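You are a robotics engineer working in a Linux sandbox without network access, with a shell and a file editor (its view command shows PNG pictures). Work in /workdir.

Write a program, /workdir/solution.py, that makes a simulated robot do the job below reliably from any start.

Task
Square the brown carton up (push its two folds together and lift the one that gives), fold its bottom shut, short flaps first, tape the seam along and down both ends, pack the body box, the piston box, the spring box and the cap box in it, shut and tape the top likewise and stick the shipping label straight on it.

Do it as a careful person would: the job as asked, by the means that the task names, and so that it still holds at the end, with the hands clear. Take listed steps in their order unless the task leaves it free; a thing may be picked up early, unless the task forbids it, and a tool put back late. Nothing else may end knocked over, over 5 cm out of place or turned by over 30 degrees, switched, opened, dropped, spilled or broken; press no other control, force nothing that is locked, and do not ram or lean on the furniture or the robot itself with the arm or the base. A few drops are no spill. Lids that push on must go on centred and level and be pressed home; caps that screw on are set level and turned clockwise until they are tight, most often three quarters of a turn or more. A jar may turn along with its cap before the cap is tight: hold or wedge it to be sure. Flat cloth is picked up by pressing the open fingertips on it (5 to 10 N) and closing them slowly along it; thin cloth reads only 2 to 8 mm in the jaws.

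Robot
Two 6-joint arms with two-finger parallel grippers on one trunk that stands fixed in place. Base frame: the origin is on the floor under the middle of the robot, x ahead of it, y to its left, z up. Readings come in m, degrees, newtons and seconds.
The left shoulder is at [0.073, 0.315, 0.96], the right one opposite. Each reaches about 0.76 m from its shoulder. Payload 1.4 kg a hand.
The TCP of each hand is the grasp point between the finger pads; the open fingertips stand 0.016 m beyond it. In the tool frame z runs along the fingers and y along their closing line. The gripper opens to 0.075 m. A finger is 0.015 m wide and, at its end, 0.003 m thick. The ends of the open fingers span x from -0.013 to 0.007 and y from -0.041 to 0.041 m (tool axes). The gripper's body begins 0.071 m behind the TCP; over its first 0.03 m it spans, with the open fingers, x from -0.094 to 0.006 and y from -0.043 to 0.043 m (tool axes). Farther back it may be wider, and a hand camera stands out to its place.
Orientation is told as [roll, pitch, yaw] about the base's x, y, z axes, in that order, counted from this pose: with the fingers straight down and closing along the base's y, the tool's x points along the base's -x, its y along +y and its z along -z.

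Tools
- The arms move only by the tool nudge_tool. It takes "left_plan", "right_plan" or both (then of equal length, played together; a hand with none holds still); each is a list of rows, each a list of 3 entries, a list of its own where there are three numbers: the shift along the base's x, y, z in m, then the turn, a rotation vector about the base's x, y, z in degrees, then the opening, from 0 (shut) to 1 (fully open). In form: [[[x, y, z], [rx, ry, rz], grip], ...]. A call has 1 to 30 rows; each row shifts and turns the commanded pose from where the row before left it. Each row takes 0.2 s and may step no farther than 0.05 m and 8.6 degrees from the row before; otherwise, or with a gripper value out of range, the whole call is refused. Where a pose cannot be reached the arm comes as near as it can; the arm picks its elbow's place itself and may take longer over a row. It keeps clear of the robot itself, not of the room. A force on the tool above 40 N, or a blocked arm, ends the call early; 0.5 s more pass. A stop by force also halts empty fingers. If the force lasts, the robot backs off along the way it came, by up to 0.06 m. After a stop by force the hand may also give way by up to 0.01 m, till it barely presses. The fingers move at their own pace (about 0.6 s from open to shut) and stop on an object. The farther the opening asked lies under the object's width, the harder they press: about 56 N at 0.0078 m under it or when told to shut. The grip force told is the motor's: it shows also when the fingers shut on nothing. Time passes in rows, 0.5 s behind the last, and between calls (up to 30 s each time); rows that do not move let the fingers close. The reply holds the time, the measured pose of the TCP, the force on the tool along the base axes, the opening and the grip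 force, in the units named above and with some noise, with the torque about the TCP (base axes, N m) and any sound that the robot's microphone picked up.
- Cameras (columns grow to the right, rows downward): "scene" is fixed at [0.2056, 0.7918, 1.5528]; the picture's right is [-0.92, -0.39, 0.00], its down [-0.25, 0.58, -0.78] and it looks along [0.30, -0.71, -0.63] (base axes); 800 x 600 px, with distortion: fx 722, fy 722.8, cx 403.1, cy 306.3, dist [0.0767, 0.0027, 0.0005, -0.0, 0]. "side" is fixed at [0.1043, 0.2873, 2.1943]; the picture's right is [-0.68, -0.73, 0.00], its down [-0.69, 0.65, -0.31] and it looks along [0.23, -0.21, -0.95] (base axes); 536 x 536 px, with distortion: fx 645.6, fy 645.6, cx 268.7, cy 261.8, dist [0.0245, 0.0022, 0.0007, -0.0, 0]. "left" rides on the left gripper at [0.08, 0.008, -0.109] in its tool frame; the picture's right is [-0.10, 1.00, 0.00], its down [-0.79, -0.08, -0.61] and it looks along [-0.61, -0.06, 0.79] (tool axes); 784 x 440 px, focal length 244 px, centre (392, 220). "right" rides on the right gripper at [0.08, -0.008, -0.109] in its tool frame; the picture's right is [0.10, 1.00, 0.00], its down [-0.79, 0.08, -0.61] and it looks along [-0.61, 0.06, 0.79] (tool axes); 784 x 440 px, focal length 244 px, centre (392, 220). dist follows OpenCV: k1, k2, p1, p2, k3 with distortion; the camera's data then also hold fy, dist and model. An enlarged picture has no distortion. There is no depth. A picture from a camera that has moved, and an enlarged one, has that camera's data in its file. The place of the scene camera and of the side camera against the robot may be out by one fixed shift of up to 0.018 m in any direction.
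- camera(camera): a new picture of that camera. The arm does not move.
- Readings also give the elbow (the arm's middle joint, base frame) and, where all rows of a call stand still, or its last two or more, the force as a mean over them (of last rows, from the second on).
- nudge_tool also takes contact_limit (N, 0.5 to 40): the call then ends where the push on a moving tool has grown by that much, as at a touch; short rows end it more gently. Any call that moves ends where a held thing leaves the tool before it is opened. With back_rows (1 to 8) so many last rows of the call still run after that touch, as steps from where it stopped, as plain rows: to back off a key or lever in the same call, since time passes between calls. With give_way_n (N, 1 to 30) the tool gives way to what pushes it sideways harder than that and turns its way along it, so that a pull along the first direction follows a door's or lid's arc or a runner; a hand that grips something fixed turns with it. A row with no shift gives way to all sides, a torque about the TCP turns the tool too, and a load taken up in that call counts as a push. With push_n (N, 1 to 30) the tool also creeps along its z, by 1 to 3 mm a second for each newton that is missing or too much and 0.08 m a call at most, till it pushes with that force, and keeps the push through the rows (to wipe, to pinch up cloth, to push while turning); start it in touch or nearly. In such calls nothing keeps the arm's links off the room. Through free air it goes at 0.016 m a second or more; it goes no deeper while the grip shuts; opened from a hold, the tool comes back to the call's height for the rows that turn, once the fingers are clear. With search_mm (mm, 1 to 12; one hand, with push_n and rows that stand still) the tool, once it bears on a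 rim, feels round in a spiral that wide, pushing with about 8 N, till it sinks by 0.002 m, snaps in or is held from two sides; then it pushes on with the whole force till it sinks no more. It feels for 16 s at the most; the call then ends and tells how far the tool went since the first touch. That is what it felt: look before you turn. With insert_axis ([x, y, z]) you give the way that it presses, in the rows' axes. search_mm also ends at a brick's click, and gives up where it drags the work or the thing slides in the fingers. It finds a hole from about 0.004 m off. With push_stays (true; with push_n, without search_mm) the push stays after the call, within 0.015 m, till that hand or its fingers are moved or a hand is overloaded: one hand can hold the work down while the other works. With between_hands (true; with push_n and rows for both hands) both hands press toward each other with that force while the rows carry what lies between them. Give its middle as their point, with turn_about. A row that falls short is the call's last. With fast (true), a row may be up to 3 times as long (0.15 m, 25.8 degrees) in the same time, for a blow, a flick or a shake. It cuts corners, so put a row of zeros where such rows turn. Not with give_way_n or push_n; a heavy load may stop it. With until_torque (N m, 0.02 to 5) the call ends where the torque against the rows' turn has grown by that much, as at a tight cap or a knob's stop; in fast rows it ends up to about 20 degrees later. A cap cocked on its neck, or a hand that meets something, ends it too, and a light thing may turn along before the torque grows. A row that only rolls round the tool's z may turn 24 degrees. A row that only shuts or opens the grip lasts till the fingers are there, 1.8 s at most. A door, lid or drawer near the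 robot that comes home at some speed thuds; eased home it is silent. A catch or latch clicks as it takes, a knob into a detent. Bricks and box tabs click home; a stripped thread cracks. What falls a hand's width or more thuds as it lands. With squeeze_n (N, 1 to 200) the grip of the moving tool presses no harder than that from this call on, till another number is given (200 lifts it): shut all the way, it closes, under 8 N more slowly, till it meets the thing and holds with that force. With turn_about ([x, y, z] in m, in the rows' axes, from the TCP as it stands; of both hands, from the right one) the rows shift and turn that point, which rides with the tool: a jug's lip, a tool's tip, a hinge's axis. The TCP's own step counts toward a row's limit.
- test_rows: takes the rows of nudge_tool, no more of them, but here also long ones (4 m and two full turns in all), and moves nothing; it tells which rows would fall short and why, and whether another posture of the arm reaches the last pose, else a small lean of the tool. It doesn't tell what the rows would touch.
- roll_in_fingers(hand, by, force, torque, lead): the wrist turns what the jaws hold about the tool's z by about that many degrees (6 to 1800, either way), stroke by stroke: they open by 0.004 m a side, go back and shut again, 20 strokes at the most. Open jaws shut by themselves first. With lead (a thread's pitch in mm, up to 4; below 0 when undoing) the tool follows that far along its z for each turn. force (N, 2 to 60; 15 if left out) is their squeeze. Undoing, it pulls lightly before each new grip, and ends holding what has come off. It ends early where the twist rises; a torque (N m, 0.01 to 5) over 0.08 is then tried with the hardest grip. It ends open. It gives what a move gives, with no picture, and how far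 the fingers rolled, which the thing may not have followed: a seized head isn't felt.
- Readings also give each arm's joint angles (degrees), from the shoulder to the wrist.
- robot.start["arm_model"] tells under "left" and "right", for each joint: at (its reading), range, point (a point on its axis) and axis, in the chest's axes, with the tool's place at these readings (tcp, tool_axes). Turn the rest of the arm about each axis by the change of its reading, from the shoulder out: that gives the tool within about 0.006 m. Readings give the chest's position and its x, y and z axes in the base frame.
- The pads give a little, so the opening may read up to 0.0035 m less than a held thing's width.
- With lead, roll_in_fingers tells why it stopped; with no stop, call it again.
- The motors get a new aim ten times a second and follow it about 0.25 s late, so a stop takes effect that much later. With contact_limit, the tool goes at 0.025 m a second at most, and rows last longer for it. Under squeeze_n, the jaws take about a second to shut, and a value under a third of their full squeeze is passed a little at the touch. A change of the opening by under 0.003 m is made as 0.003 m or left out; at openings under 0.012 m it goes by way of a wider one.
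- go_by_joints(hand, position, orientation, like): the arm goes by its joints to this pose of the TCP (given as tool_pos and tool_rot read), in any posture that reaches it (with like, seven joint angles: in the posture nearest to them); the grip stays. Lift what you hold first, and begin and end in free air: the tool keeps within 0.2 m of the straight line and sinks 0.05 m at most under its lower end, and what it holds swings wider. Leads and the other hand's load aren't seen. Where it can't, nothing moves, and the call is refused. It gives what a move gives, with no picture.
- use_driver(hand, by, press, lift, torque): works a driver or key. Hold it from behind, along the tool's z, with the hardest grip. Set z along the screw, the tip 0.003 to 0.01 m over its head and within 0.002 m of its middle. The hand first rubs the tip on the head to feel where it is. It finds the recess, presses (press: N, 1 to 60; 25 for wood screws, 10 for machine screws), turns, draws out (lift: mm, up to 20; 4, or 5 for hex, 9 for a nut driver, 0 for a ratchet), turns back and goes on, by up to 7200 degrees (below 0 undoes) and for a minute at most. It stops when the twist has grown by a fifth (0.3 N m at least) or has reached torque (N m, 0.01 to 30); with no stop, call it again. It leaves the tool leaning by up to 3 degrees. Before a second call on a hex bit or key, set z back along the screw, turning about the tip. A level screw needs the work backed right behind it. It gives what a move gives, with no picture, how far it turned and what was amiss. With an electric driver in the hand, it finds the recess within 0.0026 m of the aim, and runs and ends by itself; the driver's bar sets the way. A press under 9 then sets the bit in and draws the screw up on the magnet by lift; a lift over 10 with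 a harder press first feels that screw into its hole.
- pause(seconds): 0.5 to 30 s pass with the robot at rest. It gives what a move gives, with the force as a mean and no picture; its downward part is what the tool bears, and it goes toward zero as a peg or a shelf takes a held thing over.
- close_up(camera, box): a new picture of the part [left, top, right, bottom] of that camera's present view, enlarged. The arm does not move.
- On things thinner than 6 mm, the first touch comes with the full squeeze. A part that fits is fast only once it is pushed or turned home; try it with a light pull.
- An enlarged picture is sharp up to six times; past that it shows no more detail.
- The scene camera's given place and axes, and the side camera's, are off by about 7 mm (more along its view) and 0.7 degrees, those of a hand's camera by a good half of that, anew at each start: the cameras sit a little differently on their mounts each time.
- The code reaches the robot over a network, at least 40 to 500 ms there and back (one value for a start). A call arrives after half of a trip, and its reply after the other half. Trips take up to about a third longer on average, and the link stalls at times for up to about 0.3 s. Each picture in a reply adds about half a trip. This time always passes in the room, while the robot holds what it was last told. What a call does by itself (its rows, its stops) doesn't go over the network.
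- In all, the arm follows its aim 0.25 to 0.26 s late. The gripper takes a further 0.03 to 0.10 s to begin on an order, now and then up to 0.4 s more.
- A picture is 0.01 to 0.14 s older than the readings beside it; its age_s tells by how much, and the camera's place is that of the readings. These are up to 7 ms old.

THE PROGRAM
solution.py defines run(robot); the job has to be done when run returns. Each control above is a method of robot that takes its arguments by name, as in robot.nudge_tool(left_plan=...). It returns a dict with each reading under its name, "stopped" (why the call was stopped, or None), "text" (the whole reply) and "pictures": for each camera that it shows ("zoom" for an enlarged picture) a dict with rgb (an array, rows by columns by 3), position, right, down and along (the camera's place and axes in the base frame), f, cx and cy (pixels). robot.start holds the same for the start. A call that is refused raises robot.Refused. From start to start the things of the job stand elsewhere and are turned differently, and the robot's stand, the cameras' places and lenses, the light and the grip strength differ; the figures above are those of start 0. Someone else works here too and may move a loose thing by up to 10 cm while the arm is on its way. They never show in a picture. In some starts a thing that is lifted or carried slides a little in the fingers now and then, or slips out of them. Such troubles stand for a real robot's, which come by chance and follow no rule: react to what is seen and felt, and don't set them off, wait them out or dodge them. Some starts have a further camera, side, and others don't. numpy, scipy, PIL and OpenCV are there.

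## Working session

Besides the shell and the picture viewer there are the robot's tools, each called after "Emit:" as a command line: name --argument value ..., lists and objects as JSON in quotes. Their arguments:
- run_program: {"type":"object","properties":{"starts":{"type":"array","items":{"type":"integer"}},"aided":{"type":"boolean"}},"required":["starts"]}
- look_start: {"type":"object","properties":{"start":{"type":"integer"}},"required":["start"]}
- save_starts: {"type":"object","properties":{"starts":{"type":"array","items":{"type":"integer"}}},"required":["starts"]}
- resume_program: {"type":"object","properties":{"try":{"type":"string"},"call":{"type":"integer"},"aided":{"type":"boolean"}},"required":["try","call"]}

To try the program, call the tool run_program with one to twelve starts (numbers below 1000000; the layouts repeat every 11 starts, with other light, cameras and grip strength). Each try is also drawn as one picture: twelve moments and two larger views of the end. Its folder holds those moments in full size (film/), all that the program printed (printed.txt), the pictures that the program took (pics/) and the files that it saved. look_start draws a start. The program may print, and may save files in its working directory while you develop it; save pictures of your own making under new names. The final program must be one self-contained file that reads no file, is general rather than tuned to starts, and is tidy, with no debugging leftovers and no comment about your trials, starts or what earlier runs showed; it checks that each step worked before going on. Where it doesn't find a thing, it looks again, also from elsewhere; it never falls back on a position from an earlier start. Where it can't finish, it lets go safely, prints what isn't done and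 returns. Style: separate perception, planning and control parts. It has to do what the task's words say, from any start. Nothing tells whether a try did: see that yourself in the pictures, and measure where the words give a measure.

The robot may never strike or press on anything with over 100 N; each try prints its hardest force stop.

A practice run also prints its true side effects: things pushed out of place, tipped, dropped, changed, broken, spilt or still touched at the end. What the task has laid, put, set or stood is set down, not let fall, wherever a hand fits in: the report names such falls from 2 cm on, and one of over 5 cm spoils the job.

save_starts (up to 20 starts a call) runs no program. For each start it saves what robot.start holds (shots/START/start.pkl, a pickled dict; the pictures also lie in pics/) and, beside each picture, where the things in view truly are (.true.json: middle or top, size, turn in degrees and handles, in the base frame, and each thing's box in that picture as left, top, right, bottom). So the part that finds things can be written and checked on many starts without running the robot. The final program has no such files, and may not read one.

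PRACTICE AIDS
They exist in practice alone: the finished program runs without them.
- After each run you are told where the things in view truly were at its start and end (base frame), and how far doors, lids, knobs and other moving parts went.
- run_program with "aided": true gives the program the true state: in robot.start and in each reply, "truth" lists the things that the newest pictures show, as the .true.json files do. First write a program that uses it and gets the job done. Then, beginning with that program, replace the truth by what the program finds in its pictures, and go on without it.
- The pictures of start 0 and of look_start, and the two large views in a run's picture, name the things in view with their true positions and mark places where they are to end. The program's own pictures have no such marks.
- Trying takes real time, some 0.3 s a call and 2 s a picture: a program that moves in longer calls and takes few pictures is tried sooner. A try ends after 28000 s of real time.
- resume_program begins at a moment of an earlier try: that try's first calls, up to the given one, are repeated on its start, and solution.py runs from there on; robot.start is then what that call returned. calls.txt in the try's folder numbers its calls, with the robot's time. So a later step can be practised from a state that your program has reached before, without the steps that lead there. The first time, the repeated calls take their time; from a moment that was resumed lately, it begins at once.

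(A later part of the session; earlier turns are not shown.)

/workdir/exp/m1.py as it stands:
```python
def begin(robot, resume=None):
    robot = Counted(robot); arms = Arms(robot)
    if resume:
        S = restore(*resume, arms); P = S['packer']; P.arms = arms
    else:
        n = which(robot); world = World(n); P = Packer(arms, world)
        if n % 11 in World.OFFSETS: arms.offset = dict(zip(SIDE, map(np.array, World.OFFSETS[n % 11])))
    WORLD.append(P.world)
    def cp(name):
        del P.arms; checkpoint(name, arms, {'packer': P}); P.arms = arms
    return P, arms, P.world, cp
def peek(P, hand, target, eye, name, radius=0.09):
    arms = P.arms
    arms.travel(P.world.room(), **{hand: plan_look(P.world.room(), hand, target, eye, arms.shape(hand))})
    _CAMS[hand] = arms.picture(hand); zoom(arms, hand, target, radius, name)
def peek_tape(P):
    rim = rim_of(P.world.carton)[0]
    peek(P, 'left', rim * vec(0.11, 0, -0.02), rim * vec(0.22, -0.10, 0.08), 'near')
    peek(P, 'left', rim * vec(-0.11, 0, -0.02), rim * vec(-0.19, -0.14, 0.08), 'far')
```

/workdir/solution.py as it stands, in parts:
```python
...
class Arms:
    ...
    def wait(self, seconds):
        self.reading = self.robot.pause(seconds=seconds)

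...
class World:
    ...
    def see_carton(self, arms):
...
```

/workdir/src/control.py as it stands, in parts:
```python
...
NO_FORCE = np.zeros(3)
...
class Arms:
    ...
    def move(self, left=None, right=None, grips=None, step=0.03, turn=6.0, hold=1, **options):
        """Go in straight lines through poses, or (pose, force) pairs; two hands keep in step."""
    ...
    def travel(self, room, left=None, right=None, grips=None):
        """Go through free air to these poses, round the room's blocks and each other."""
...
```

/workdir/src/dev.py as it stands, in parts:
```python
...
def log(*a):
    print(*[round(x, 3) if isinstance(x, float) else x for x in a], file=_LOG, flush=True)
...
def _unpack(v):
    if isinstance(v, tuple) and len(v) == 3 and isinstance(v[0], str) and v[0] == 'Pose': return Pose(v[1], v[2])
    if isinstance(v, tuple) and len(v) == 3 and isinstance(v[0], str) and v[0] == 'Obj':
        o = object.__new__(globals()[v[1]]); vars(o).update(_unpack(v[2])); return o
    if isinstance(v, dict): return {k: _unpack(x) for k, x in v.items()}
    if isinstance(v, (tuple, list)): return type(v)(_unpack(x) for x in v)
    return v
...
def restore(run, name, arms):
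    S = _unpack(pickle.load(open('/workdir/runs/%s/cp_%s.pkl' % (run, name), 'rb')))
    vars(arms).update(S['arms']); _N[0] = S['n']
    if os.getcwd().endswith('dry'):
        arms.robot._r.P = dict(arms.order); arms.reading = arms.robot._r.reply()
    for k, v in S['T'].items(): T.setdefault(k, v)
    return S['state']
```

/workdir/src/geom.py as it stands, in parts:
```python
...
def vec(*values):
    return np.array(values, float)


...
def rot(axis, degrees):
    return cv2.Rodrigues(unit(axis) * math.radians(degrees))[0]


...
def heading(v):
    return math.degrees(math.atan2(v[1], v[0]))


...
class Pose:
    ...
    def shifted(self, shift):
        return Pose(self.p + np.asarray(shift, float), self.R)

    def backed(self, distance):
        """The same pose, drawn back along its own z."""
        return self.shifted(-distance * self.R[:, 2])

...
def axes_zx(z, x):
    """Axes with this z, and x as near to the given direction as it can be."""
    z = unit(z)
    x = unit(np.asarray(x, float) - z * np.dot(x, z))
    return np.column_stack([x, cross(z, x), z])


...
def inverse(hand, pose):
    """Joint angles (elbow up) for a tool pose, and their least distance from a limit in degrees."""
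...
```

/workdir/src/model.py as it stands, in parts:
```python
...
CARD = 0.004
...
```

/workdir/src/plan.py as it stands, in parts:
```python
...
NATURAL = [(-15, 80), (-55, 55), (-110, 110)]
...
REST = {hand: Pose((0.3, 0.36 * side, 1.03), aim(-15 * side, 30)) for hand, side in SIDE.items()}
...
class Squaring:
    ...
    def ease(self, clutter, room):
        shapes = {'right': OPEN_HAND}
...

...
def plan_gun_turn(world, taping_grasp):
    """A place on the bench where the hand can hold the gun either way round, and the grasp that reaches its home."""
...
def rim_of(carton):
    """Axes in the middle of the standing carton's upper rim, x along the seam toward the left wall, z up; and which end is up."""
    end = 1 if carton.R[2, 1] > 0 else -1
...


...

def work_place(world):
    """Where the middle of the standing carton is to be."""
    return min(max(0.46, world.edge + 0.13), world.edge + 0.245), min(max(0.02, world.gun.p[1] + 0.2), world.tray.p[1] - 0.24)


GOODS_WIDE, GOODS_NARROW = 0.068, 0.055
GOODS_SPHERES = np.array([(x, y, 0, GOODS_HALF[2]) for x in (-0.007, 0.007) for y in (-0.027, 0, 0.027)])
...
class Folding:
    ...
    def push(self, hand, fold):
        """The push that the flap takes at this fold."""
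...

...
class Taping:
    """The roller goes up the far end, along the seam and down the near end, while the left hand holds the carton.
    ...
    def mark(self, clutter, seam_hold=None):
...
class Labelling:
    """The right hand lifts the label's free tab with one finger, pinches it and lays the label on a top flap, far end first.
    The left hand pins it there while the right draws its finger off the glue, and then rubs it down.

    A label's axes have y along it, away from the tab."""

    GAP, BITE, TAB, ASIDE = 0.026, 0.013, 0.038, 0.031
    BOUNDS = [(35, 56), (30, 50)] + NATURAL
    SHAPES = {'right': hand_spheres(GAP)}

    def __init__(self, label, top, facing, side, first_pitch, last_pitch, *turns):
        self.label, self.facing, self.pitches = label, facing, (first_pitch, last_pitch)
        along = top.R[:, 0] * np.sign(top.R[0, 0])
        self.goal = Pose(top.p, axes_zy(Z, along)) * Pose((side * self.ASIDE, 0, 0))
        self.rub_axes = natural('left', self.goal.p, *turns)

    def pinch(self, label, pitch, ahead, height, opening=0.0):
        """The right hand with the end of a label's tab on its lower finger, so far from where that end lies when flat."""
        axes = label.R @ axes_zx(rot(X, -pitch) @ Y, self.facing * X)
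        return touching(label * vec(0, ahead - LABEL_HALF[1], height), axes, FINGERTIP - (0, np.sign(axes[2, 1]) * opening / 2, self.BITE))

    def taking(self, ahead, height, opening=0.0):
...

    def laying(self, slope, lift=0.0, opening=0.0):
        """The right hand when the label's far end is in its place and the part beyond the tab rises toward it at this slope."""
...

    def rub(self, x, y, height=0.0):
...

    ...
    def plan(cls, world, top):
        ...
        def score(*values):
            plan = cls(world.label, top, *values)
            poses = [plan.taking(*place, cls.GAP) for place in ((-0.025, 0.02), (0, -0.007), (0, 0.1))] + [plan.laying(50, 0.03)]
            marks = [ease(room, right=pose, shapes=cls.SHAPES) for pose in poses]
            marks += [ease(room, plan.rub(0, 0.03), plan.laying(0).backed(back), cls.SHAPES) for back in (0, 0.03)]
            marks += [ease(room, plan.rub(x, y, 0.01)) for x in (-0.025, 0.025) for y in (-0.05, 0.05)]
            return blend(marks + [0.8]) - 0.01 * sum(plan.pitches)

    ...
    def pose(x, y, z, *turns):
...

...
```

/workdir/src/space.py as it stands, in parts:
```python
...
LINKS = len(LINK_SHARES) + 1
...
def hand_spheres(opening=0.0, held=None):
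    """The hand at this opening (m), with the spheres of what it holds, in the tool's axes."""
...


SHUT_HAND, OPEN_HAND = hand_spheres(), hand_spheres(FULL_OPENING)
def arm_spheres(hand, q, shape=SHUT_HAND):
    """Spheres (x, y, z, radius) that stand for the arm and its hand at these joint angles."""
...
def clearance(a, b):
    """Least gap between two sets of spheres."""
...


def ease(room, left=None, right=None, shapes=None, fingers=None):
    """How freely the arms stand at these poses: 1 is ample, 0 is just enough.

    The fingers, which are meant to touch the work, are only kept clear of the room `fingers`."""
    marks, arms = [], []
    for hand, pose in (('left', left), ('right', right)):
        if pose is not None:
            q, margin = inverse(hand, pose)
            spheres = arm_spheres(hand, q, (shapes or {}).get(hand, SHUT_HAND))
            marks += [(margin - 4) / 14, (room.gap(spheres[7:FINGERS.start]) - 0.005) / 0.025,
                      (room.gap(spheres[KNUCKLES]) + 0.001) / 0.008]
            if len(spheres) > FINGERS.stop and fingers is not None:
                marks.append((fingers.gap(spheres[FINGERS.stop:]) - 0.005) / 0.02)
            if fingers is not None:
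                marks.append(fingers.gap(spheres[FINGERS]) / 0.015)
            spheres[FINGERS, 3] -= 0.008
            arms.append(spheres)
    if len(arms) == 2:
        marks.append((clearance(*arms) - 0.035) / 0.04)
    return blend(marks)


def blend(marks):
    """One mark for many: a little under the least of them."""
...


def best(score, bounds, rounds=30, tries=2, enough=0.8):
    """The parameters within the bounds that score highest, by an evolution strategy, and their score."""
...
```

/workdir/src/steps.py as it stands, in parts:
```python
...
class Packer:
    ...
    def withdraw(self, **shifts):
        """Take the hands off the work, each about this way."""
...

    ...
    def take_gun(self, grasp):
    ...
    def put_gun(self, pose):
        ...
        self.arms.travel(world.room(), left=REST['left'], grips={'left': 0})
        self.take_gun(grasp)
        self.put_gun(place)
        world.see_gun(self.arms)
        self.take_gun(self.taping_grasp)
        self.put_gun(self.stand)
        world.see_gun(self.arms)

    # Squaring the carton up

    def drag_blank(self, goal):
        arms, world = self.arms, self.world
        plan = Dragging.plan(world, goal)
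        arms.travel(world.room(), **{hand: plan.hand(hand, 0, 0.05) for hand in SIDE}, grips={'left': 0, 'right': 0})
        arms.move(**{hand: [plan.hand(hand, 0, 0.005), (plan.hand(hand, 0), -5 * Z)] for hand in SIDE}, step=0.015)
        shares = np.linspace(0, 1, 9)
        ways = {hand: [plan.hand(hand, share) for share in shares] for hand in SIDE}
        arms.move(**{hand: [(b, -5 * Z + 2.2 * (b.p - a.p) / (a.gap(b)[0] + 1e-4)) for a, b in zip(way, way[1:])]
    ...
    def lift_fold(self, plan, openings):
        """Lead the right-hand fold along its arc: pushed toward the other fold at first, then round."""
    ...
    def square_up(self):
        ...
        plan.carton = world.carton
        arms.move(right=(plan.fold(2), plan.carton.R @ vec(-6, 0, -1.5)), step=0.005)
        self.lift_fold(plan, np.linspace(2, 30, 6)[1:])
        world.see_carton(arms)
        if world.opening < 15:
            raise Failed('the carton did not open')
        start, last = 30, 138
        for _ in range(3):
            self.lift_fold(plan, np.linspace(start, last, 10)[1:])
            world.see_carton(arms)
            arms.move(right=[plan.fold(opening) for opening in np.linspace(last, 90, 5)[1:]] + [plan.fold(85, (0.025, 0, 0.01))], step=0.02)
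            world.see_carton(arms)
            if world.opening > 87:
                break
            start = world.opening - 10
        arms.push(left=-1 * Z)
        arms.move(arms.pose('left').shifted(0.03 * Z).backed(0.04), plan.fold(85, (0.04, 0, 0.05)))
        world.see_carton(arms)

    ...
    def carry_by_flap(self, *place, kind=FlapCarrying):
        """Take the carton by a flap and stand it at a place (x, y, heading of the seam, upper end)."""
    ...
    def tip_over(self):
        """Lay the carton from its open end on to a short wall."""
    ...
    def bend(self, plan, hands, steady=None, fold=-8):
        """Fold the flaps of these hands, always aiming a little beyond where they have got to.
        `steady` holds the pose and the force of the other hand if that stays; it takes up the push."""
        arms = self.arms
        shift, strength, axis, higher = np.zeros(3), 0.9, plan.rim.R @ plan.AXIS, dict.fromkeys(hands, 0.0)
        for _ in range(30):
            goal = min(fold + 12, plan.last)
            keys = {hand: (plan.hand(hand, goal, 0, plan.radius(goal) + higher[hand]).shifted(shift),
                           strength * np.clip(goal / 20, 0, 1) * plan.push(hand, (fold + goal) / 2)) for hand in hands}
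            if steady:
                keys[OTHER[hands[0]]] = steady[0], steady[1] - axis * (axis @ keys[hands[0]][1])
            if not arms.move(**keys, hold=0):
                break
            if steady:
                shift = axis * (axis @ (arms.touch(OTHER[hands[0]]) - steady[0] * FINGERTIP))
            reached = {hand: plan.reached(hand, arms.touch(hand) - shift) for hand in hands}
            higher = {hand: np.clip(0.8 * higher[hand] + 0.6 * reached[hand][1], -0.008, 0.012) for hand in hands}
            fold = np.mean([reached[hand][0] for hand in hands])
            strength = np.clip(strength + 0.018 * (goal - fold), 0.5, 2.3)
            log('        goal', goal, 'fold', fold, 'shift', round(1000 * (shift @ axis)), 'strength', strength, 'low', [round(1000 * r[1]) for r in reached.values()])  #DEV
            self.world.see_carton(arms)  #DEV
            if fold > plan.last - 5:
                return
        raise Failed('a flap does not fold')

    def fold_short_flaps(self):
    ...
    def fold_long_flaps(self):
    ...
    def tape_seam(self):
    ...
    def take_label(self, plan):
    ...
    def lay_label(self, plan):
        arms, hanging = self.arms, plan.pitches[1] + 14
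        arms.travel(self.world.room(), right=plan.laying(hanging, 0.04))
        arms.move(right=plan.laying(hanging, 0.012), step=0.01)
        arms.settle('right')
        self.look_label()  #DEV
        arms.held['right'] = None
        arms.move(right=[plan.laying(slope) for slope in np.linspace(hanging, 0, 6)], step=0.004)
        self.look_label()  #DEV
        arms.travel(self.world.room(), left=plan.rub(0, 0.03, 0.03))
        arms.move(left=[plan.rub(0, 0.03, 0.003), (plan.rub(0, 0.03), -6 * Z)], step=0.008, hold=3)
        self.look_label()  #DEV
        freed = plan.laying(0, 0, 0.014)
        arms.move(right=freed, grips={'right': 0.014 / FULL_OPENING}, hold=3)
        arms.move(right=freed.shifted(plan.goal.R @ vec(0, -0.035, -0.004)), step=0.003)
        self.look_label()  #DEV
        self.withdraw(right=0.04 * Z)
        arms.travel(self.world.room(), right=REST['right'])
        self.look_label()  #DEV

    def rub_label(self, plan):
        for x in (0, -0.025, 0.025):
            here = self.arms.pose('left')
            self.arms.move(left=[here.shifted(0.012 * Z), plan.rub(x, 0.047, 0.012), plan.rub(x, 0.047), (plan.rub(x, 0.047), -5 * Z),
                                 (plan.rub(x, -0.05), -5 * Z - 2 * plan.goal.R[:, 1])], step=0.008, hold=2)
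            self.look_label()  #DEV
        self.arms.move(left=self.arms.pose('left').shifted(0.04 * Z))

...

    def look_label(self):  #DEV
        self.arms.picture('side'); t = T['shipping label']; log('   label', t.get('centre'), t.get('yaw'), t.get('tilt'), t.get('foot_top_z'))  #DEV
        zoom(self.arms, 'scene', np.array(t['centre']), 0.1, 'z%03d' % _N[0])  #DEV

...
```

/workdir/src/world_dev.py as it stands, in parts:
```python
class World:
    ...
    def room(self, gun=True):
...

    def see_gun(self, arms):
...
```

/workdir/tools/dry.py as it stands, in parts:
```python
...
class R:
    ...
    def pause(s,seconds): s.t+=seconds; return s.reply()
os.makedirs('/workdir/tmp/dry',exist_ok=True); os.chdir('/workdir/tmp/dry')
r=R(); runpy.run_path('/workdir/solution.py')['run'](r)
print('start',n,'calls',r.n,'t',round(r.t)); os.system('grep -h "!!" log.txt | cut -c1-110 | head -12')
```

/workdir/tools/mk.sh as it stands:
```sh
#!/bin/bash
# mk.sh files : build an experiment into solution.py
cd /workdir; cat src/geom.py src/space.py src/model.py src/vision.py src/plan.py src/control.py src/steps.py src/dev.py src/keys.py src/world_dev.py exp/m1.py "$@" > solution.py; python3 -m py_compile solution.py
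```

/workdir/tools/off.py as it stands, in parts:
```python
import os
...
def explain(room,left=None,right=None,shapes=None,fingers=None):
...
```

```bash
cd /workdir && python3 - <<'E'
import re
s=open('src/steps.py').read()
a=s.index("    def rub_label(self, plan):"); b=s.index("    def look_label(self):")
s=s[:a]+'''    def press_label(self, plan):
        """Press the label on spot by spot; rubbing would drag the carton along."""
        arms = self.arms
        arms.push(left=NO_FORCE)
        arms.move(left=arms.pose('left').shifted(0.01 * Z))
        for side in (1, -1):
            spots = [(0.02 * side, side * y) for y in np.linspace(0.0475, -0.0475, 6)]
            for spot in spots:
                arms.move(left=[plan.rub(*spot, 0.008), plan.rub(*spot), (plan.rub(*spot), -5 * Z), (plan.rub(*spot), -5 * Z), plan.rub(*spot, 0.008)], step=0.012)
        self.withdraw(left=0.04 * Z)
        self.look_label()  #DEV

    def stick_label(self):
        plan = Labelling.plan(self.world, rim_of(self.world.carton)[0].shifted(CARD * Z))
        log('   label goal', plan.goal.p, heading(plan.goal.R[:, 0]))  #DEV
        self.take_label(plan)
        self.lay_label(plan)
        self.press_label(plan)

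    # The whole job

    def shut_end(self, end):
        self.fold_short_flaps()
        self.mark('short%d' % end)  #DEV
        self.carry_by_flap(*Taping.place(self.world, self.taping_grasp, end), kind=FlapSliding if end > 0 else FlapCarrying)
        self.mark('turned%d' % end)  #DEV
        self.fold_long_flaps()
        self.mark('long%d' % end)  #DEV
        self.tape_seam()

    def stand_up(self):
        self.carry_by_flap(*Taping.place(self.world, self.taping_grasp, -1))
        self.carry_by_flap(*work_place(self.world, -1))

    def turn_over(self):
        self.tip_over()
        self.mark('over')  #DEV
        self.carry_by_flap(*work_place(self.world, 1))

    def steps(self):
        return [('gun', self.turn_gun_round), ('blank', self.place_blank), ('square', self.square_up), ('up', self.stand_up),
                ('bottom', lambda: self.shut_end(-1)), ('placed', self.turn_over), ('packed', self.pack_all), ('top', lambda: self.shut_end(1)),
                ('label', self.stick_label), ('home', self.put_gun_back), ('rest', lambda: self.arms.travel(self.world.room(), **REST))]

'''+s[b:]
s=s.replace('''    # Squaring the carton up
''','''    def put_gun_back(self):
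        world = self.world
        place, grasp = plan_gun_turn(world, self.taping_grasp)
        self.arms.travel(world.room(), left=REST['left'])
        world.see_gun(self.arms)
        self.take_gun(self.taping_grasp)
        self.put_gun(place)
        world.see_gun(self.arms)
        self.take_gun(grasp)
        self.put_gun(world.gun_home)
        world.see_gun(self.arms)

    # Squaring the carton up
''')
s=s.replace("    def look_label(self):","    def mark(self, name):  #DEV\n        CP[0](name)  #DEV\n\n    def look_label(self):")
open('src/steps.py','w').write(s)
p=open('src/plan.py').read()
a=p.index("def work_place(world):"); b=p.index("GOODS_WIDE, GOODS_NARROW")
p=p[:a]+'''def work_place(world, end):
    """Where the carton is to stand, with this end up, for its short flaps and for packing: x, y and the seam's heading."""
    y = min(max(0.06 if end > 0 else 0.02, world.gun.p[1] + 0.19), world.tray.p[1] - 0.25)
    return max(0.44, world.edge + 0.075), y, 67 + 145 * y if end > 0 else 90, end


'''+p[b:]
open('src/plan.py','w').write(p)
m=open('exp/m1.py').read()
m=m.replace("    return P, arms, P.world, cp","    CP[:] = [cp]\n    return P, arms, P.world, cp").replace("def begin(","CP = []\ndef begin(",1)
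m+='''def job(robot, resume=None, first=0, last=None):
    P, arms, world, cp = begin(robot, resume)
    names = [name for name, _ in P.steps()]
    try:
        for name, step in P.steps()[names.index(first) if first else 0:names.index(last) + 1 if last else None]:
            t = time.process_time(); step(); cp(name); log('   cpu', time.process_time() - t)
    except (Failed, AssertionError) as e:
        log('!! FAILED', e)
'''
open('exp/m1.py','w').write(m)
E
cat > exp/j1.py <<'E'
def run(robot):
    job(robot)
E
tools/mk.sh exp/j1.py; time python3 tools/dry.py 5; grep -h "plan \|checkpoint\|FAILED\|cpu" tmp/dry/log.txt | cut -c1-200
```

```text
   !! body 60 square_up right -0.021
   !! body 201 withdraw right -0.025
   !! arms 224 -0.001
   !! body 230 roll right -0.031
   !! body 231 settle right -0.031
   !! body 232 settle right -0.031
   !! body 233 settle right -0.031
   !! body 234 roll right -0.028
   !! body 235 roll right -0.021
   !! body 236 roll right -0.008
   !! body 241 tape_near_end right -0.012
   !! body 245 put_gun right -0.013
start 5 calls 635 t 869
   plan stand [  0.4    -0.213 159.294  11.504  -0.057] 0.409 0.473 [ 0.062 -0.038]
   plan turn [  0.475   0.01  -34.431  29.691  -0.062] 1.294
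== checkpoint gun call 34
   cpu 3.984
   plan blank [   0.545    0.049 -105.355    0.003   31.61    11.671    0.03    18.373    4.329   41.517  -27.911] 1.054
   plan drag [170.65   0.     0.    16.7    6.75 -52.75   6.27  -0.86  92.85] 1.486
== checkpoint blank call 40
   cpu 6.329
   plan square [-0.02  32.    10.113  0.025 14.28  -1.423 42.    24.942] 1.413
== checkpoint square call 64
   cpu 2.028
   plan tape place [  0.5    0.   159.94  12.79  23.46  54.     0.06  80.   -43.02 -59.12] 0.223
   plan flap carry [  0.012 -36.04    0.034  -0.023  -0.092   0.055   4.595] [((180, 'right', 'right', -1), -0.41), ((180, 'right', 'back', 1), 0.4)]
   plan flap carry [ -0.001 -34.984   0.03    0.005  -0.      0.014   0.84 ] [((0, 'left', 'right', 1), -0.02), ((180, 'left', 'back', 1), 0.95)]
== checkpoint up call 98
   cpu 17.832
   plan fold [67.72 33.93  0.01 -0.09 63.99 33.16  2.13 -0.15] 0.336
== checkpoint short-1 call 143
   plan tape place [  0.5    0.   159.94  12.79  23.46  54.     0.06  80.   -43.02 -59.12] 0.223
   plan flap carry [  0.001 -38.564   0.031   0.008   0.      0.022  -0.564] [((0, 'right', 'front', -1), -3.68), ((180, 'left', 'back', 1), 0.95)]
== checkpoint turned-1 call 156
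   plan fold [ 57.26 -35.65 -55.74   5.64  24.     8.72  -0.     0.07  38.25] 0.27
== checkpoint long-1 call 202
   plan tape [ 11.88   9.27  54.     0.06  80.   -39.83 -53.79] 0.247
== checkpoint bottom call 254
   cpu 29.139
   plan tip [ 54.52 -17.5  -39.42 -15.44  60.     0.17  -2.27 -16.46   0.01   0.02  -3.67] 0.347
== checkpoint over call 275
   plan flap carry [ -0.032 -30.396   0.034  -0.016  -0.052   0.059  18.712] [((0, 'right', 'back', -1), 0.14), ((0, 'right', 'right', 1), 0.65)]
== checkpoint placed call 293
   cpu 22.897
   plan pack piston box (1, 1) [ -0.028  15.555   0.05    0.031   6.176  -6.      6.      0.04   -0.031 -19.316 -20.     16.974] -0.046
   plan goods turn piston box [  0.04   -0.066 -37.167   0.001 -18.719] 0.726
   plan pack body box (1, -1) [ -0.021  20.885   0.051   0.036 -13.827  -6.     -5.972  -0.037  -0.037  -1.951  -4.773  -1.659] 0.306
   plan goods turn body box [  0.007  -0.063  95.      0.    -17.804] 0.993
   plan pack cap box (-1, 1) [ -0.027  16.027   0.051   0.031  -6.414  -6.     -5.758   0.03    0.008 -10.693  -6.913  -0.647] 0.013
   plan goods turn cap box [  0.007  -0.049  90.036   0.    -35.   ] 0.995
   plan pack spring box (-1, -1) [-0.022 24.788  0.051  0.036 14.    -6.     4.072 -0.04   0.037 -1.644  0.605 -1.178] 0.253
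   plan goods turn spring box [  0.01    0.002  95.      0.    -26.048] 0.994
== checkpoint packed call 447
   cpu 29.415
   plan fold [45.44 39.64 -2.8  -0.06 68.   38.51  0.82  0.19] 0.491
== checkpoint short1 call 493
   plan tape place [  0.53   0.01 159.52  11.71  38.43  54.     0.06  80.   -45.52 -53.12] 0.179
   plan flap carry [  0.    -37.615   0.034   0.002   0.      0.      1.824] [((0, 'left', 'back', 1), 0.94), ((180, 'right', 'front', 1), 0.93)]
== checkpoint turned1 call 506
   plan fold [ 60.56 -44.97 -50.58   6.5   24.     9.19  -0.     0.08  36.56] 0.271
== checkpoint long1 call 552
   plan tape [ 11.08   0.98  54.    -0.01  80.   -52.67 -68.38] 0.204
== checkpoint top call 604
   cpu 31.702
   plan label (1, 1) [ 37.   30.   40.6 -36.6  50.8] -0.373
!! FAILED there is no free way for the arms
real	2m35.932s
user	2m35.101s
sys	0m0.125s
```

```bash
cd /workdir && cat > tmp/q11.py <<'E'
exec(open('/workdir/tools/off.py').read())
S=_unpack(pickle.load(open('/workdir/tmp/dry/cp_top.pkl','rb'))); P=S['state']['packer']; world=P.world
top=rim_of(world.carton)[0].shifted(CARD*Z); print(top.p, heading(top.R[:,0]), world.flaps)
plan=Labelling.plan(world,top); room=world.room()
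for place in ((-0.025, 0.02), (0, -0.007), (0, 0.1)): explain(room,right=plan.taking(*place,plan.GAP),shapes=plan.SHAPES)
explain(room,right=plan.laying(50,0.03),shapes=plan.SHAPES)
for back in (0,0.03): explain(room, plan.rub(0, 0.03), plan.laying(0).backed(back), plan.SHAPES)
for x in (-0.025, 0.025):
  for y in (-0.05, 0.05): explain(room, plan.rub(x, y, 0.01))
E
python3 tmp/q11.py
```

```text
[0.535 0.006 0.844] 159.52110596426374 {('left', -1): 87.0, ('right', -1): 87.0, ('front', -1): 90, ('back', -1): 90, ('left', 1): 77.0, ('right', 1): 77.0, ('front', 1): 90, ('back', 1): 90}
   plan label (1, 1) [ 37.   30.   40.6 -36.6  50.8] -0.373
      r q[15, 1, 167, -37, 114, -70] m8 room49(-4) 
      r q[11, 17, 163, -50, 112, -73] m12 room28(2) 
      r q[11, -17, 154, -7, 112, -73] m21 room123(-3) 
      r q[50, 46, 68, 36, 145, -36] m33 room105(0) 
      l q[25, 53, 65, 28, 48, -61] m43 room25(8) | r q[53, 51, 78, 24, 146, -31] m32 room28(0) arms22
      l q[25, 53, 65, 28, 48, -61] m43 room25(8) | r q[56, 49, 78, 30, 147, -26] m31 room56(0) arms22
      l q[23, 35, 95, 18, 46, -63] m44 room51(8) 
      l q[22, 59, 51, 38, 46, -64] m29 room49(1) 
      l q[29, 35, 95, 12, 50, -56] m48 room15(8) 
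      l q[28, 59, 52, 33, 49, -58] m30 room15(8) 
```

```bash
cd /workdir && cat >> tmp/q11.py <<'E'
A=[arm_spheres(h,inverse(h,p)[0],s) for h,p,s in (('left',plan.rub(0,0.03),SHUT_HAND),('right',plan.laying(0),plan.SHAPES['right']))]
D=np.sqrt(((A[0][:,None,:3]-A[1][None,:,:3])**2).sum(2))-A[0][:,None,3]-A[1][None,:,3]
for k in np.argsort(D.ravel())[:6]: i,j=np.unravel_index(k,D.shape); print(i-LINKS,j-LINKS,D[i,j].round(3))
for facing in (1,-1):
  for side in (1,-1):
    def score(p,*t):
        pl=Labelling(world.label,top,facing,side,40,p,*t)
        return blend([ease(room, pl.rub(0, 0.04), pl.laying(0), pl.SHAPES)]+[ease(room, pl.rub(x, y, 0.01)) for x in (-0.025, 0.025) for y in (-0.05, 0.05)])
    print(facing,side,*best(score,[(30,50)]+NATURAL))
E
python3 tmp/q11.py | tail -10
```

```text
1 20 0.022
1 22 0.024
-6 -1 0.026
1 19 0.029
1 18 0.029
-7 -1 0.033
1 1 [ 30.     36.482 -34.972  63.021] -0.1561666799175089
1 -1 [ 30.     37.984 -47.668  73.242] -0.3712471732983937
-1 1 [  30.      34.83   -16.401 -102.235] -2.111317140519814
-1 -1 [ 30.     56.006 -50.922  29.335] -2.401030718567692
```

```bash
cd /workdir && python3 - <<'E'
s=open('src/space.py').read()
s=s.replace("def ease(room, left=None, right=None, shapes=None, fingers=None):","def ease(room, left=None, right=None, shapes=None, fingers=None, apart=0.035):").replace("(clearance(*arms) - 0.035) / 0.04","(clearance(*arms) - apart) / 0.04")
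open('src/space.py','w').write(s)
p=open('src/plan.py').read()
p=p.replace("GAP, BITE, TAB, ASIDE = 0.026, 0.013, 0.038, 0.031","GAP, BITE, TAB, ASIDE, PIN = 0.026, 0.013, 0.038, 0.031, 0.042")
p=p.replace("marks += [ease(room, plan.rub(0, 0.03), plan.laying(0).backed(back), cls.SHAPES) for back in (0, 0.03)]","marks += [ease(room, plan.rub(0, cls.PIN), plan.laying(0).backed(back), cls.SHAPES, apart=0.015) for back in (0, 0.03)]")
open('src/plan.py','w').write(p)
s=open('src/steps.py').read()
s=s.replace("""        arms.travel(self.world.room(), left=plan.rub(0, 0.03, 0.03))
        arms.move(left=[plan.rub(0, 0.03, 0.003), (plan.rub(0, 0.03), -6 * Z)], step=0.008, hold=3)""","""        arms.travel(self.world.room(), left=plan.rub(-0.03, plan.PIN + 0.015, 0.03))
        arms.move(left=[plan.rub(0, plan.PIN, 0.012), plan.rub(0, plan.PIN, 0.003), (plan.rub(0, plan.PIN), -6 * Z)], step=0.008, hold=3)""")
open('src/steps.py','w').write(s)
d=open('src/dev.py').read()
d=d.replace("S = _unpack(pickle.load(open('/workdir/runs/%s/cp_%s.pkl' % (run, name), 'rb')))","S = _unpack(pickle.load(open(('/workdir/runs/%s/cp_%s.pkl' if run[0].isdigit() else '/workdir/tmp/%s/cp_%s.pkl') % (run, name), 'rb')))")
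open('src/dev.py','w').write(d)
t=open('tools/dry.py').read()
t=t.replace("os.makedirs('/workdir/tmp/dry',exist_ok=True); os.chdir('/workdir/tmp/dry')","D='/workdir/tmp/'+(sys.argv[2] if len(sys.argv)>2 else '')+'dry'; os.makedirs(D,exist_ok=True); os.chdir(D)").replace("runpy.run_path('/workdir/solution.py')","runpy.run_path(sys.argv[3] if len(sys.argv)>3 else '/workdir/solution.py')")
t=t.replace("""'grep -h "!!" log.txt""","""'grep -h "!!" log.txt | grep -v "!! body" """)
open('tools/dry.py','w').write(t)
E
cp -r tmp/dry tmp/5dry
cat > exp/j2.py <<'E'
def run(robot):
    job(robot, ('5dry', 'top'), 'label')
E
tools/mk.sh exp/j2.py; time python3 tools/dry.py 5; grep -h "plan \|checkpoint\|FAILED\|cpu" tmp/dry/log.txt | cut -c1-200
```

```text
Traceback (most recent call last):
  File "/workdir/tools/dry.py", line 32, in <module>
    r=R(); runpy.run_path(sys.argv[3] if len(sys.argv)>3 else '/workdir/solution.py')['run'](r)
           ~~~~~~~~~~~~~~~~~~~~~~~~~~~~~~~~~~~~~~~~~~~~~~~~~~~~~~~~~~~~~~~~~~~~~~~~~~~~~~~~~^^^
  File "/workdir/solution.py", line 2283, in run
    job(robot, ('5dry', 'top'), 'label')
    ~~~^^^^^^^^^^^^^^^^^^^^^^^^^^^^^^^^^
  File "/workdir/solution.py", line 2275, in job
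    P, arms, world, cp = begin(robot, resume)
                         ~~~~~^^^^^^^^^^^^^^^
  File "/workdir/solution.py", line 2257, in begin
    S = restore(*resume, arms); P = S['packer']; P.arms = arms
  File "/workdir/solution.py", line 2167, in restore
    S = _unpack(pickle.load(open(('/workdir/runs/%s/cp_%s.pkl' if run[0].isdigit() else '/workdir/tmp/%s/cp_%s.pkl') % (run, name), 'rb')))
                            ~~~~^^^^^^^^^^^^^^^^^^^^^^^^^^^^^^^^^^^^^^^^^^^^^^^^^^^^^^^^^^^^^^^^^^^^^^^^^^^^^^^^^^^^^^^^^^^^^^^^^^^^^^^^^
FileNotFoundError: [Errno 2] No such file or directory: '/workdir/runs/5dry/cp_top.pkl'

real	0m0.588s
user	0m0.614s
sys	0m0.115s
```

```bash
cd /workdir && sed -i "s/if run\[0\].isdigit() else/if 'start' in run else/" src/dev.py && tools/mk.sh exp/j2.py; time python3 tools/dry.py 5; grep -h "plan \|checkpoint\|FAILED\|cpu" tmp/dry/log.txt | cut -c1-200
```

```text
   !! route gap 0.003 ['left', 'right']
   !! arms 631 -0.003
   !! arms 632 -0.001
   !! arms 635 -0.021
   !! route gap -0.025 ['right']
!! FAILED there is no free way for the arms
start 5 calls 32 t 42
   plan label (1, 1) [ 38.6  30.   36.6 -34.1  65.9] 0.093
!! FAILED there is no free way for the arms
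real	0m20.954s
user	0m20.796s
sys	0m0.096s
```

```bash
cd /workdir && python3 - <<'E'
p=open('src/plan.py').read()
p=p.replace("BOUNDS = [(35, 56), (30, 50)] + NATURAL\n    SHAPES = {'right': hand_spheres(GAP)}","BOUNDS = [(35, 56), (30, 50), (-25, 25)] + NATURAL\n    SHAPES = {'right': hand_spheres(GAP)}")
p=p.replace("first_pitch, last_pitch, *turns):\n        self.label, self.facing, self.pitches = label, facing, (first_pitch, last_pitch)","first_pitch, last_pitch, skew, *turns):\n        self.label, self.facing, self.pitches, self.skew = label, facing, (first_pitch, last_pitch), skew")
p=p.replace("axes = label.R @ axes_zx(rot(X, -pitch) @ Y, self.facing * X)","axes = label.R @ rot(X, -pitch) @ rot(Z, self.skew) @ axes_zx(Y, self.facing * X)")
p=p.replace("return blend(marks + [0.8]) - 0.01 * sum(plan.pitches)","return blend(marks + [0.8]) - 0.01 * (sum(plan.pitches) + abs(plan.skew))")
p=p.replace("apart=0.015) for back","apart=0.025) for back")
open('src/plan.py','w').write(p)
s=open('src/steps.py').read()
s=s.replace("""        self.withdraw(right=0.04 * Z)
        arms.travel(self.world.room(), right=REST['right'])""","""        arms.move(right=arms.goal['right'][0].shifted(plan.goal.R @ vec(0.03, -0.01, 0.015)))
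        arms.travel(self.world.room(), right=REST['right'])""")
open('src/steps.py','w').write(s)
E
tools/mk.sh exp/j2.py; time python3 tools/dry.py 5; grep -h "plan \|checkpoint\|FAILED\|cpu" tmp/dry/log.txt | cut -c1-200
```

```text
   !! route gap 0.003 ['left', 'right']
   !! arms 631 -0.003
   !! arms 632 -0.002
start 5 calls 86 t 135
   plan label (1, 1) [ 49.5  30.   14.5  37.6 -41.8  74. ] 0.031
== checkpoint label call 655
   cpu 18.462
   plan turn [  0.422  -0.132 -39.411  25.79   -0.077] 1.073
== checkpoint home call 688
   cpu 6.439
== checkpoint rest call 689
   cpu 0.019
real	0m25.724s
user	0m25.574s
sys	0m0.075s
```

```bash
cd /workdir && python3 - <<'E'
s=open('src/steps.py').read()
s=s.replace("""            self.lift_fold(plan, np.linspace(start, last, 10)[1:])
            world.see_carton(arms)
""","""            self.lift_fold(plan, np.linspace(start, last, 10)[1:])
            arms.wait(12)
            world.see_carton(arms)  #DEV
""").replace("if world.opening > 87:","if world.opening > 85:")
s=s.replace("""            self.world.see_carton(arms)  #DEV
            if fold > plan.last - 5:""","""            if fold > plan.last - 5:""")
open('src/steps.py','w').write(s)
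E
tools/mk.sh exp/j1.py; cp solution.py tmp/j1.py
cat > tools/dryall.sh <<'E'
#!/bin/bash
# dryall.sh file n n n
cd /workdir; f=$1; shift
for n in "$@"; do python3 tools/dry.py $n $n /workdir/$f > tmp/dry_$n.out 2>&1; done
E
chmod +x tools/dryall.sh; (nohup tools/dryall.sh tmp/j1.py 0 1 2 3 4 6 7 8 9 10 >/dev/null 2>&1 &)
```

```text
(no output)
```

Emit:
run_program --starts '[5]' --aided true

```text
start 5: the program ran to its end; ended at 99 s after 45 calls; force stops 0; side effects: carton right is still touched; carton front bottom is still touched; picture: runs/060_start5/film.png
truly, at the start (base frame, m): brown carton middle [0.545, 0.173, 0.742], turned -88.0 degrees; body box middle [0.437, 0.437, 0.762], turned -88.0 degrees; brown carton inside top [0.503, 0.172, 0.818], turned -88.0 degrees; piston box middle [0.437, 0.349, 0.762], turned -93.0 degrees; spring box middle [0.559, 0.437, 0.762], turned -91.0 degrees; cap box middle [0.559, 0.349, 0.762], turned -87.0 degrees; shipping label middle [0.433, -0.351, 0.815], turned -106.0 degrees; brown carton back bottom flap middle [0.464, 0.021, 0.751], turned to 0.0 degrees (shut 90.0, open 0.0); brown carton right bottom flap middle [0.468, -0.009, 0.744], turned to -0.0 degrees (shut 90.0, open 0.0); brown carton front bottom flap middle [0.459, 0.171, 0.742], turned to 0.0 degrees (shut 90.0, open 0.0); brown carton left bottom flap middle [0.462, 0.201, 0.748], turned to 0.0 degrees (shut 90.0, open 0.0); brown carton back wall middle [0.55, 0.023, 0.751], turned to 178.0 degrees (shut 90.0, open 0.0); brown carton left wall middle [0.544, 0.203, 0.748], turned to 2.0 degrees (shut 90.0, open 0.0); red tape gun middle [0.538, -0.175, 0.769], turned -2.0 degrees; grey goods tray middle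 [0.498, 0.393, 0.745], turned -90.0 degrees; brown carton back top flap middle [0.636, 0.026, 0.751], turned to 0.0 degrees (shut 90.0, open 0.0)
truly, at the end (base frame, m): brown carton middle [0.578, 0.126, 0.768], turned -107.0 degrees; body box middle [0.437, 0.437, 0.762], turned -88.0 degrees; brown carton inside top [0.523, 0.143, 0.834], turned -107.0 degrees; piston box middle [0.437, 0.349, 0.762], turned -93.0 degrees; spring box middle [0.559, 0.437, 0.762], turned -91.0 degrees; cap box middle [0.559, 0.349, 0.762], turned -87.0 degrees; shipping label middle [0.433, -0.351, 0.815], turned -106.0 degrees; brown carton left bottom flap middle [0.506, 0.182, 0.77], turned to 0.0 degrees (shut 90.0, open 0.0); brown carton front bottom flap middle [0.497, 0.151, 0.75], turned to -0.1 degrees (shut 90.0, open 0.0); brown carton right wall middle [0.521, -0.044, 0.783], turned to 12.2 degrees (shut 90.0, open 0.0); brown carton back wall middle [0.527, -0.012, 0.803], turned to 167.8 degrees (shut 90.0, open 0.0); brown carton right top flap middle [0.598, -0.068, 0.801], turned to -0.0 degrees (shut 90.0, open 0.0); brown carton back top flap middle [0.607, -0.037, 0.821], turned to 0.0 degrees (shut 90.0, open 0.0); brown carton right bottom flap middle [0.444, -0.02, 0.766], turned to 0.0 degrees (shut 90.0, open 0.0); brown carton left wall middle [0.583, 0.157, 0.787], turned to 12.2 degrees (shut 90.0, open 0.0); brown carton back bottom flap middle [0.446, 0.013, 0.784], turned to 0.4 degrees (shut 90.0, open 0.0)
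truly, parts that move: brown carton back bottom flap turns from 90 (shut) to 0 (open) degrees: 0 at the start, 0 to 0.4 on the way, 0.4 at the end; brown carton right bottom flap turns from 90 (shut) to 0 (open) degrees: -0 at the start, -0 to 0.1 on the way, 0 at the end; brown carton front bottom flap turns from 90 (shut) to 0 (open) degrees: 0 at the start, -0.1 to 0.1 on the way, -0.1 at the end; brown carton left bottom flap turns from 90 (shut) to 0 (open) degrees: 0 at the start, 0 to 0 on the way, 0 at the end; brown carton back wall turns from 90 (shut) to 0 (open) degrees: 178 at the start, 167.8 to 178 on the way, 167.8 at the end; brown carton left wall turns from 90 (shut) to 0 (open) degrees: 2 at the start, 2 to 12.2 on the way, 12.2 at the end; brown carton back top flap turns from 90 (shut) to 0 (open) degrees: 0 at the start, 0 to 0 on the way, 0 at the end; brown carton front top flap turns from 90 (shut) to 0 (open) degrees: 0 at the start, 0 to 0 on the way, 0 at the end
```

```bash
cd /workdir; grep -h "checkpoint\|FAILED\|STOP\|carton\|   ! \|goods \|gun \|label" runs/060_start5/log.txt | cut -c1-170 | grep -v "plan " | awk '{ if ($1=="carton") {c=$0} else { if (c!="" && ($1=="==" || $1=="!!")) print c; c=""; print } }' | head -120
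```

```text
1 turn_gun t5 L 298 359 1032 e -2 -1 2/-0 -0 0 F 0 0 0 w0
2 take_gun t8 R 474 -188 846 e -1 0 -0/-0 0 0 F 3 0 0 w53
3 take_gun t9 R 475 -188 769 e -0 -1 -2/-1 0 0 F -0 -1 1 w53
5 take_gun t13 R 470 -190 850 e -6 -2 -6/-0 2 0 F 0 -0 -5 w22
6 put_gun t16 R 410 30 862 e -4 -1 -5/-0 1 -0 F -2 -2 -4 w22
7 put_gun t18 R 409 30 790 e -6 -1 -4/-0 1 -0 F -0 -0 -4 w22
9 put_gun t20 R 411 29 784 e -4 -2 2/-1 1 0 F -2 -0 2 w22
11 put_gun t24 R 417 30 856 e 3 -1 -0/-1 -1 0 F -0 -1 -0 w53
   gun [0.472, 0.003, 0.779] -35.0 2 expected [0.475 0.01  0.781] -34
14 take_gun t33 R 417 22 855 e 0 -1 -1/-0 -0 -0 F -1 -0 -1 w53
15 take_gun t34 R 417 24 781 e 0 0 0/0 0 0 F 1 0 -0 w53
17 take_gun t38 R 414 22 858 e -3 -1 -8/-1 1 0 F 0 1 -5 w22
19 put_gun t48 R 462 -218 851 e 3 1 -2/-0 -1 0 F -3 0 -4 w22
20 put_gun t49 R 462 -217 778 e 3 1 -2/-0 -1 0 F -1 -0 -2 w22
21 put_gun t51 R 460 -217 774 e 0 1 6/0 -0 -0 F 2 -0 2 w22
23 put_gun t54 R 458 -218 843 e -1 -0 0/0 0 -0 F -3 1 -1 w53
   gun [0.399, -0.212, 0.769] 159.0 0 expected [ 0.4   -0.213  0.769] 159
== checkpoint gun call 24
   carton [0.571 0.122 0.742] x [-0.32 -0.95  0.  ] y [ 0.95 -0.32  0.  ] open 2  n 10 fit 0.0006
== checkpoint blank call 30
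   carton [0.577 0.126 0.768] x [-0.3  -0.95 -0.  ] y [ 0.93 -0.29  0.21] open 12  n 9 fit 0.0006
!! FAILED the carton did not open
```

```bash
cd /workdir && sed -n '/checkpoint gun/,$p' runs/060_start5/log.txt | cut -c1-200; echo; sed -n '/checkpoint blank/,/checkpoint square/p' runs/022_start5/log.txt | cut -c1-200 | head -24
```

```text
== checkpoint gun call 24
   cpu 3.797
   carton [0.545 0.173 0.742] x [ 0.03 -1.   -0.  ] y [ 1.    0.03 -0.  ] open 2  n 5 fit 0.0006
   plan blank [   0.543    0.049 -105.32     0.009   31.851   11.275    0.031   12.232    3.84    42.     -28.379] 1.054
   blank off 0.049 17.012
   plan drag [174.12   0.    -0.     9.7    1.92 -83.53  10.64  -0.47  84.62] 1.512
26 drag_bla t65 L 551 250 817 e -3 0 1/0 0 0 F -2 1 1 w0 | R 540 -52 814 e -2 1 -3/-0 0 -0 F -2 -1 0 w0
27 drag_bla t67 L 548 251 764 e -5 2 -2/0 1 0 F -1 1 6 w0 | R 537 -54 765 e -5 -1 -2/-1 1 -0 F -1 -1 7 w0
28 drag_bla t69 L 601 191 766 e 8 -2 -1/-0 -2 0 F 0 2 4 w0 | R 486 -91 765 e -8 2 -2/0 1 1 F 2 2 5 w0
29 drag_bla t71 L 600 192 813 e -1 1 -3/0 0 0 F -0 -0 -0 w0 | R 485 -88 815 e -1 2 0/0 -0 1 F 1 -0 -0 w0
   carton [0.571 0.122 0.742] x [-0.32 -0.95  0.  ] y [ 0.95 -0.32  0.  ] open 2  n 10 fit 0.0006
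   blank off 0.003 3.227
== checkpoint blank call 30
   cpu 7.039
   plan square [-0.02  31.212  7.922  0.026 31.918 -2.692 42.    25.   ] 1.393
32 square_u t82 L 427 192 813 e -1 -1 0/-0 0 -0 F 1 -0 0 w0 | R 510 -110 830 e -1 -1 -2/-0 0 -0 F 2 1 -0 w75
33 square_u t83 L 425 191 763 e -4 -1 -2/-0 1 -0 F -1 -0 1 w0 | R 509 -111 776 e -2 -1 -0/-1 0 0 F 1 0 1 w75
34 settle t84 L 427 194 764 e -1 1 -1/0 0 0 F 0 -0 0 w0
35 square_u t85 L 423 195 755 e -6 2 4/1 1 0 F -9 1 14 w0 | R 504 -113 762 e -7 -3 -0/-1 1 0 F -2 -1 6 w75
   table 0.001 -0.0
36 square_u t88 L 440 190 760 e -1 2 -2/0 -0 0 F -0 -0 0 w0
37 settle t89 L 439 189 760 e -2 1 -1/-0 1 -0 F -1 -1 -1 w0
38 settle t90 L 441 188 762 e 0 -1 0/0 -0 0 F 0 -1 0 w0
39 square_u t92 L 461 182 760 e -2 1 -2/0 0 0 F -2 1 0 w0
40 push t93 L 460 182 759 e -1 -0 -1/0 0 -0 F 0 0 3 w0
   ledge 0.004
41 push t94 L 456 181 754 e -4 -1 -4/0 0 -0 F 1 0 14 w0
   carton [0.575 0.118 0.742] x [-0.34 -0.94  0.  ] y [ 0.94 -0.34 -0.  ] open 2  n 8 fit 0.0005
43 square_u t96 R 513 -89 764 e -1 9 2/1 -0 1 F -2 -4 0 w75
44 lift_fol t99 R 517 -86 828 e 0 1 -2/0 -0 0 F -1 -3 -1 w75
   carton [0.577 0.126 0.768] x [-0.3  -0.95 -0.  ] y [ 0.93 -0.29  0.21] open 12  n 9 fit 0.0006
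!! FAILED the carton did not open

== checkpoint blank call 30
   plan square [ -0.02   31.278   7.372  -0.015  26.54   -0.15   41.581 -29.732] 1.122
31 square_u t69 L 438 192 813 e -1 1 -0/0 0 -0 F 2 0 -1 w0 | R 501 -98 831 e -1 -2 -2/-0 0 0 F 1 0 0 w75
32 square_u t70 L 435 192 763 e -3 1 -2/0 0 -0 F -0 0 1 w0 | R 500 -99 774 e -2 -2 -3/-0 0 0 F -0 -1 1 w75
33 settle t71 L 436 191 763 e -3 0 -2/0 1 0 F 0 1 -0 w0 | R 498 -98 774 e -4 -2 -3/-1 1 0 F 0 0 -1 w75
34 settle t72 L 442 191 768 e 3 0 3/0 -1 0 F 1 0 -1 w0 | R 502 -95 778 e 0 1 0/0 -0 -0 F -0 -0 1 w75
35 settle t73 L 437 190 765 e -1 -1 0/-0 0 -0 F 1 0 1 w0
36 square_u t74 L 432 192 754 e -6 1 4/0 1 -0 F -9 1 17 w0 | R 499 -96 763 e -3 0 0/0 1 -0 F -2 -0 8 w75
   table 0.001 -0.001
37 square_u t77 L 453 185 762 e 1 -2 0/-0 -0 -0 F 0 -1 1 w0
38 settle t78 L 448 189 760 e -3 2 -2/0 0 -0 F 2 1 -2 w0
39 settle t78 L 450 187 761 e -1 -0 -1/-0 0 -0 F 0 -0 -1 w0
40 square_u t80 L 471 182 760 e -2 0 -2/-0 0 0 F -1 -1 1 w0
41 push t81 L 470 181 758 e -1 -0 -1/-0 -0 -0 F -1 0 4 w0
   ledge 0.004
42 push t83 L 466 181 755 e -4 0 -3/-0 0 -0 F -1 -0 14 w0
   carton [0.589 0.125 0.742] x [-0.28 -0.96  0.  ] y [ 0.96 -0.28 -0.  ] open 2  n 8 fit 0.0006
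44 square_u t85 R 505 -77 765 e -2 8 2/1 0 1 F -3 -6 0 w75
45 lift_fol t88 R 519 -72 835 e 2 5 2/1 -1 0 F -1 -3 -1 w75
   carton [0.591 0.128 0.742] x [-0.26 -0.96 -0.  ] y [ 0.96 -0.26  0.  ] open 26  n 8 fit 0.0005
47 lift_fol t94 R 587 108 863 e -1 2 12/1 0 0 F -5 -5 5 w75
   carton [0.593 0.131 0.742] x [-0.24 -0.97  0.  ] y [ 0.97 -0.24 -0.  ] open 135  n 10 fit 0.0009
49 square_u t97 R 553 -11 918 e 0 2 -0/0 -1 0 F 0 1 -0 w75
   carton [0.593 0.131 0.741] x [-0.24 -0.97  0.  ] y [ 0.97 -0.24 -0.  ] open 78  n 10 fit 0.0008
```

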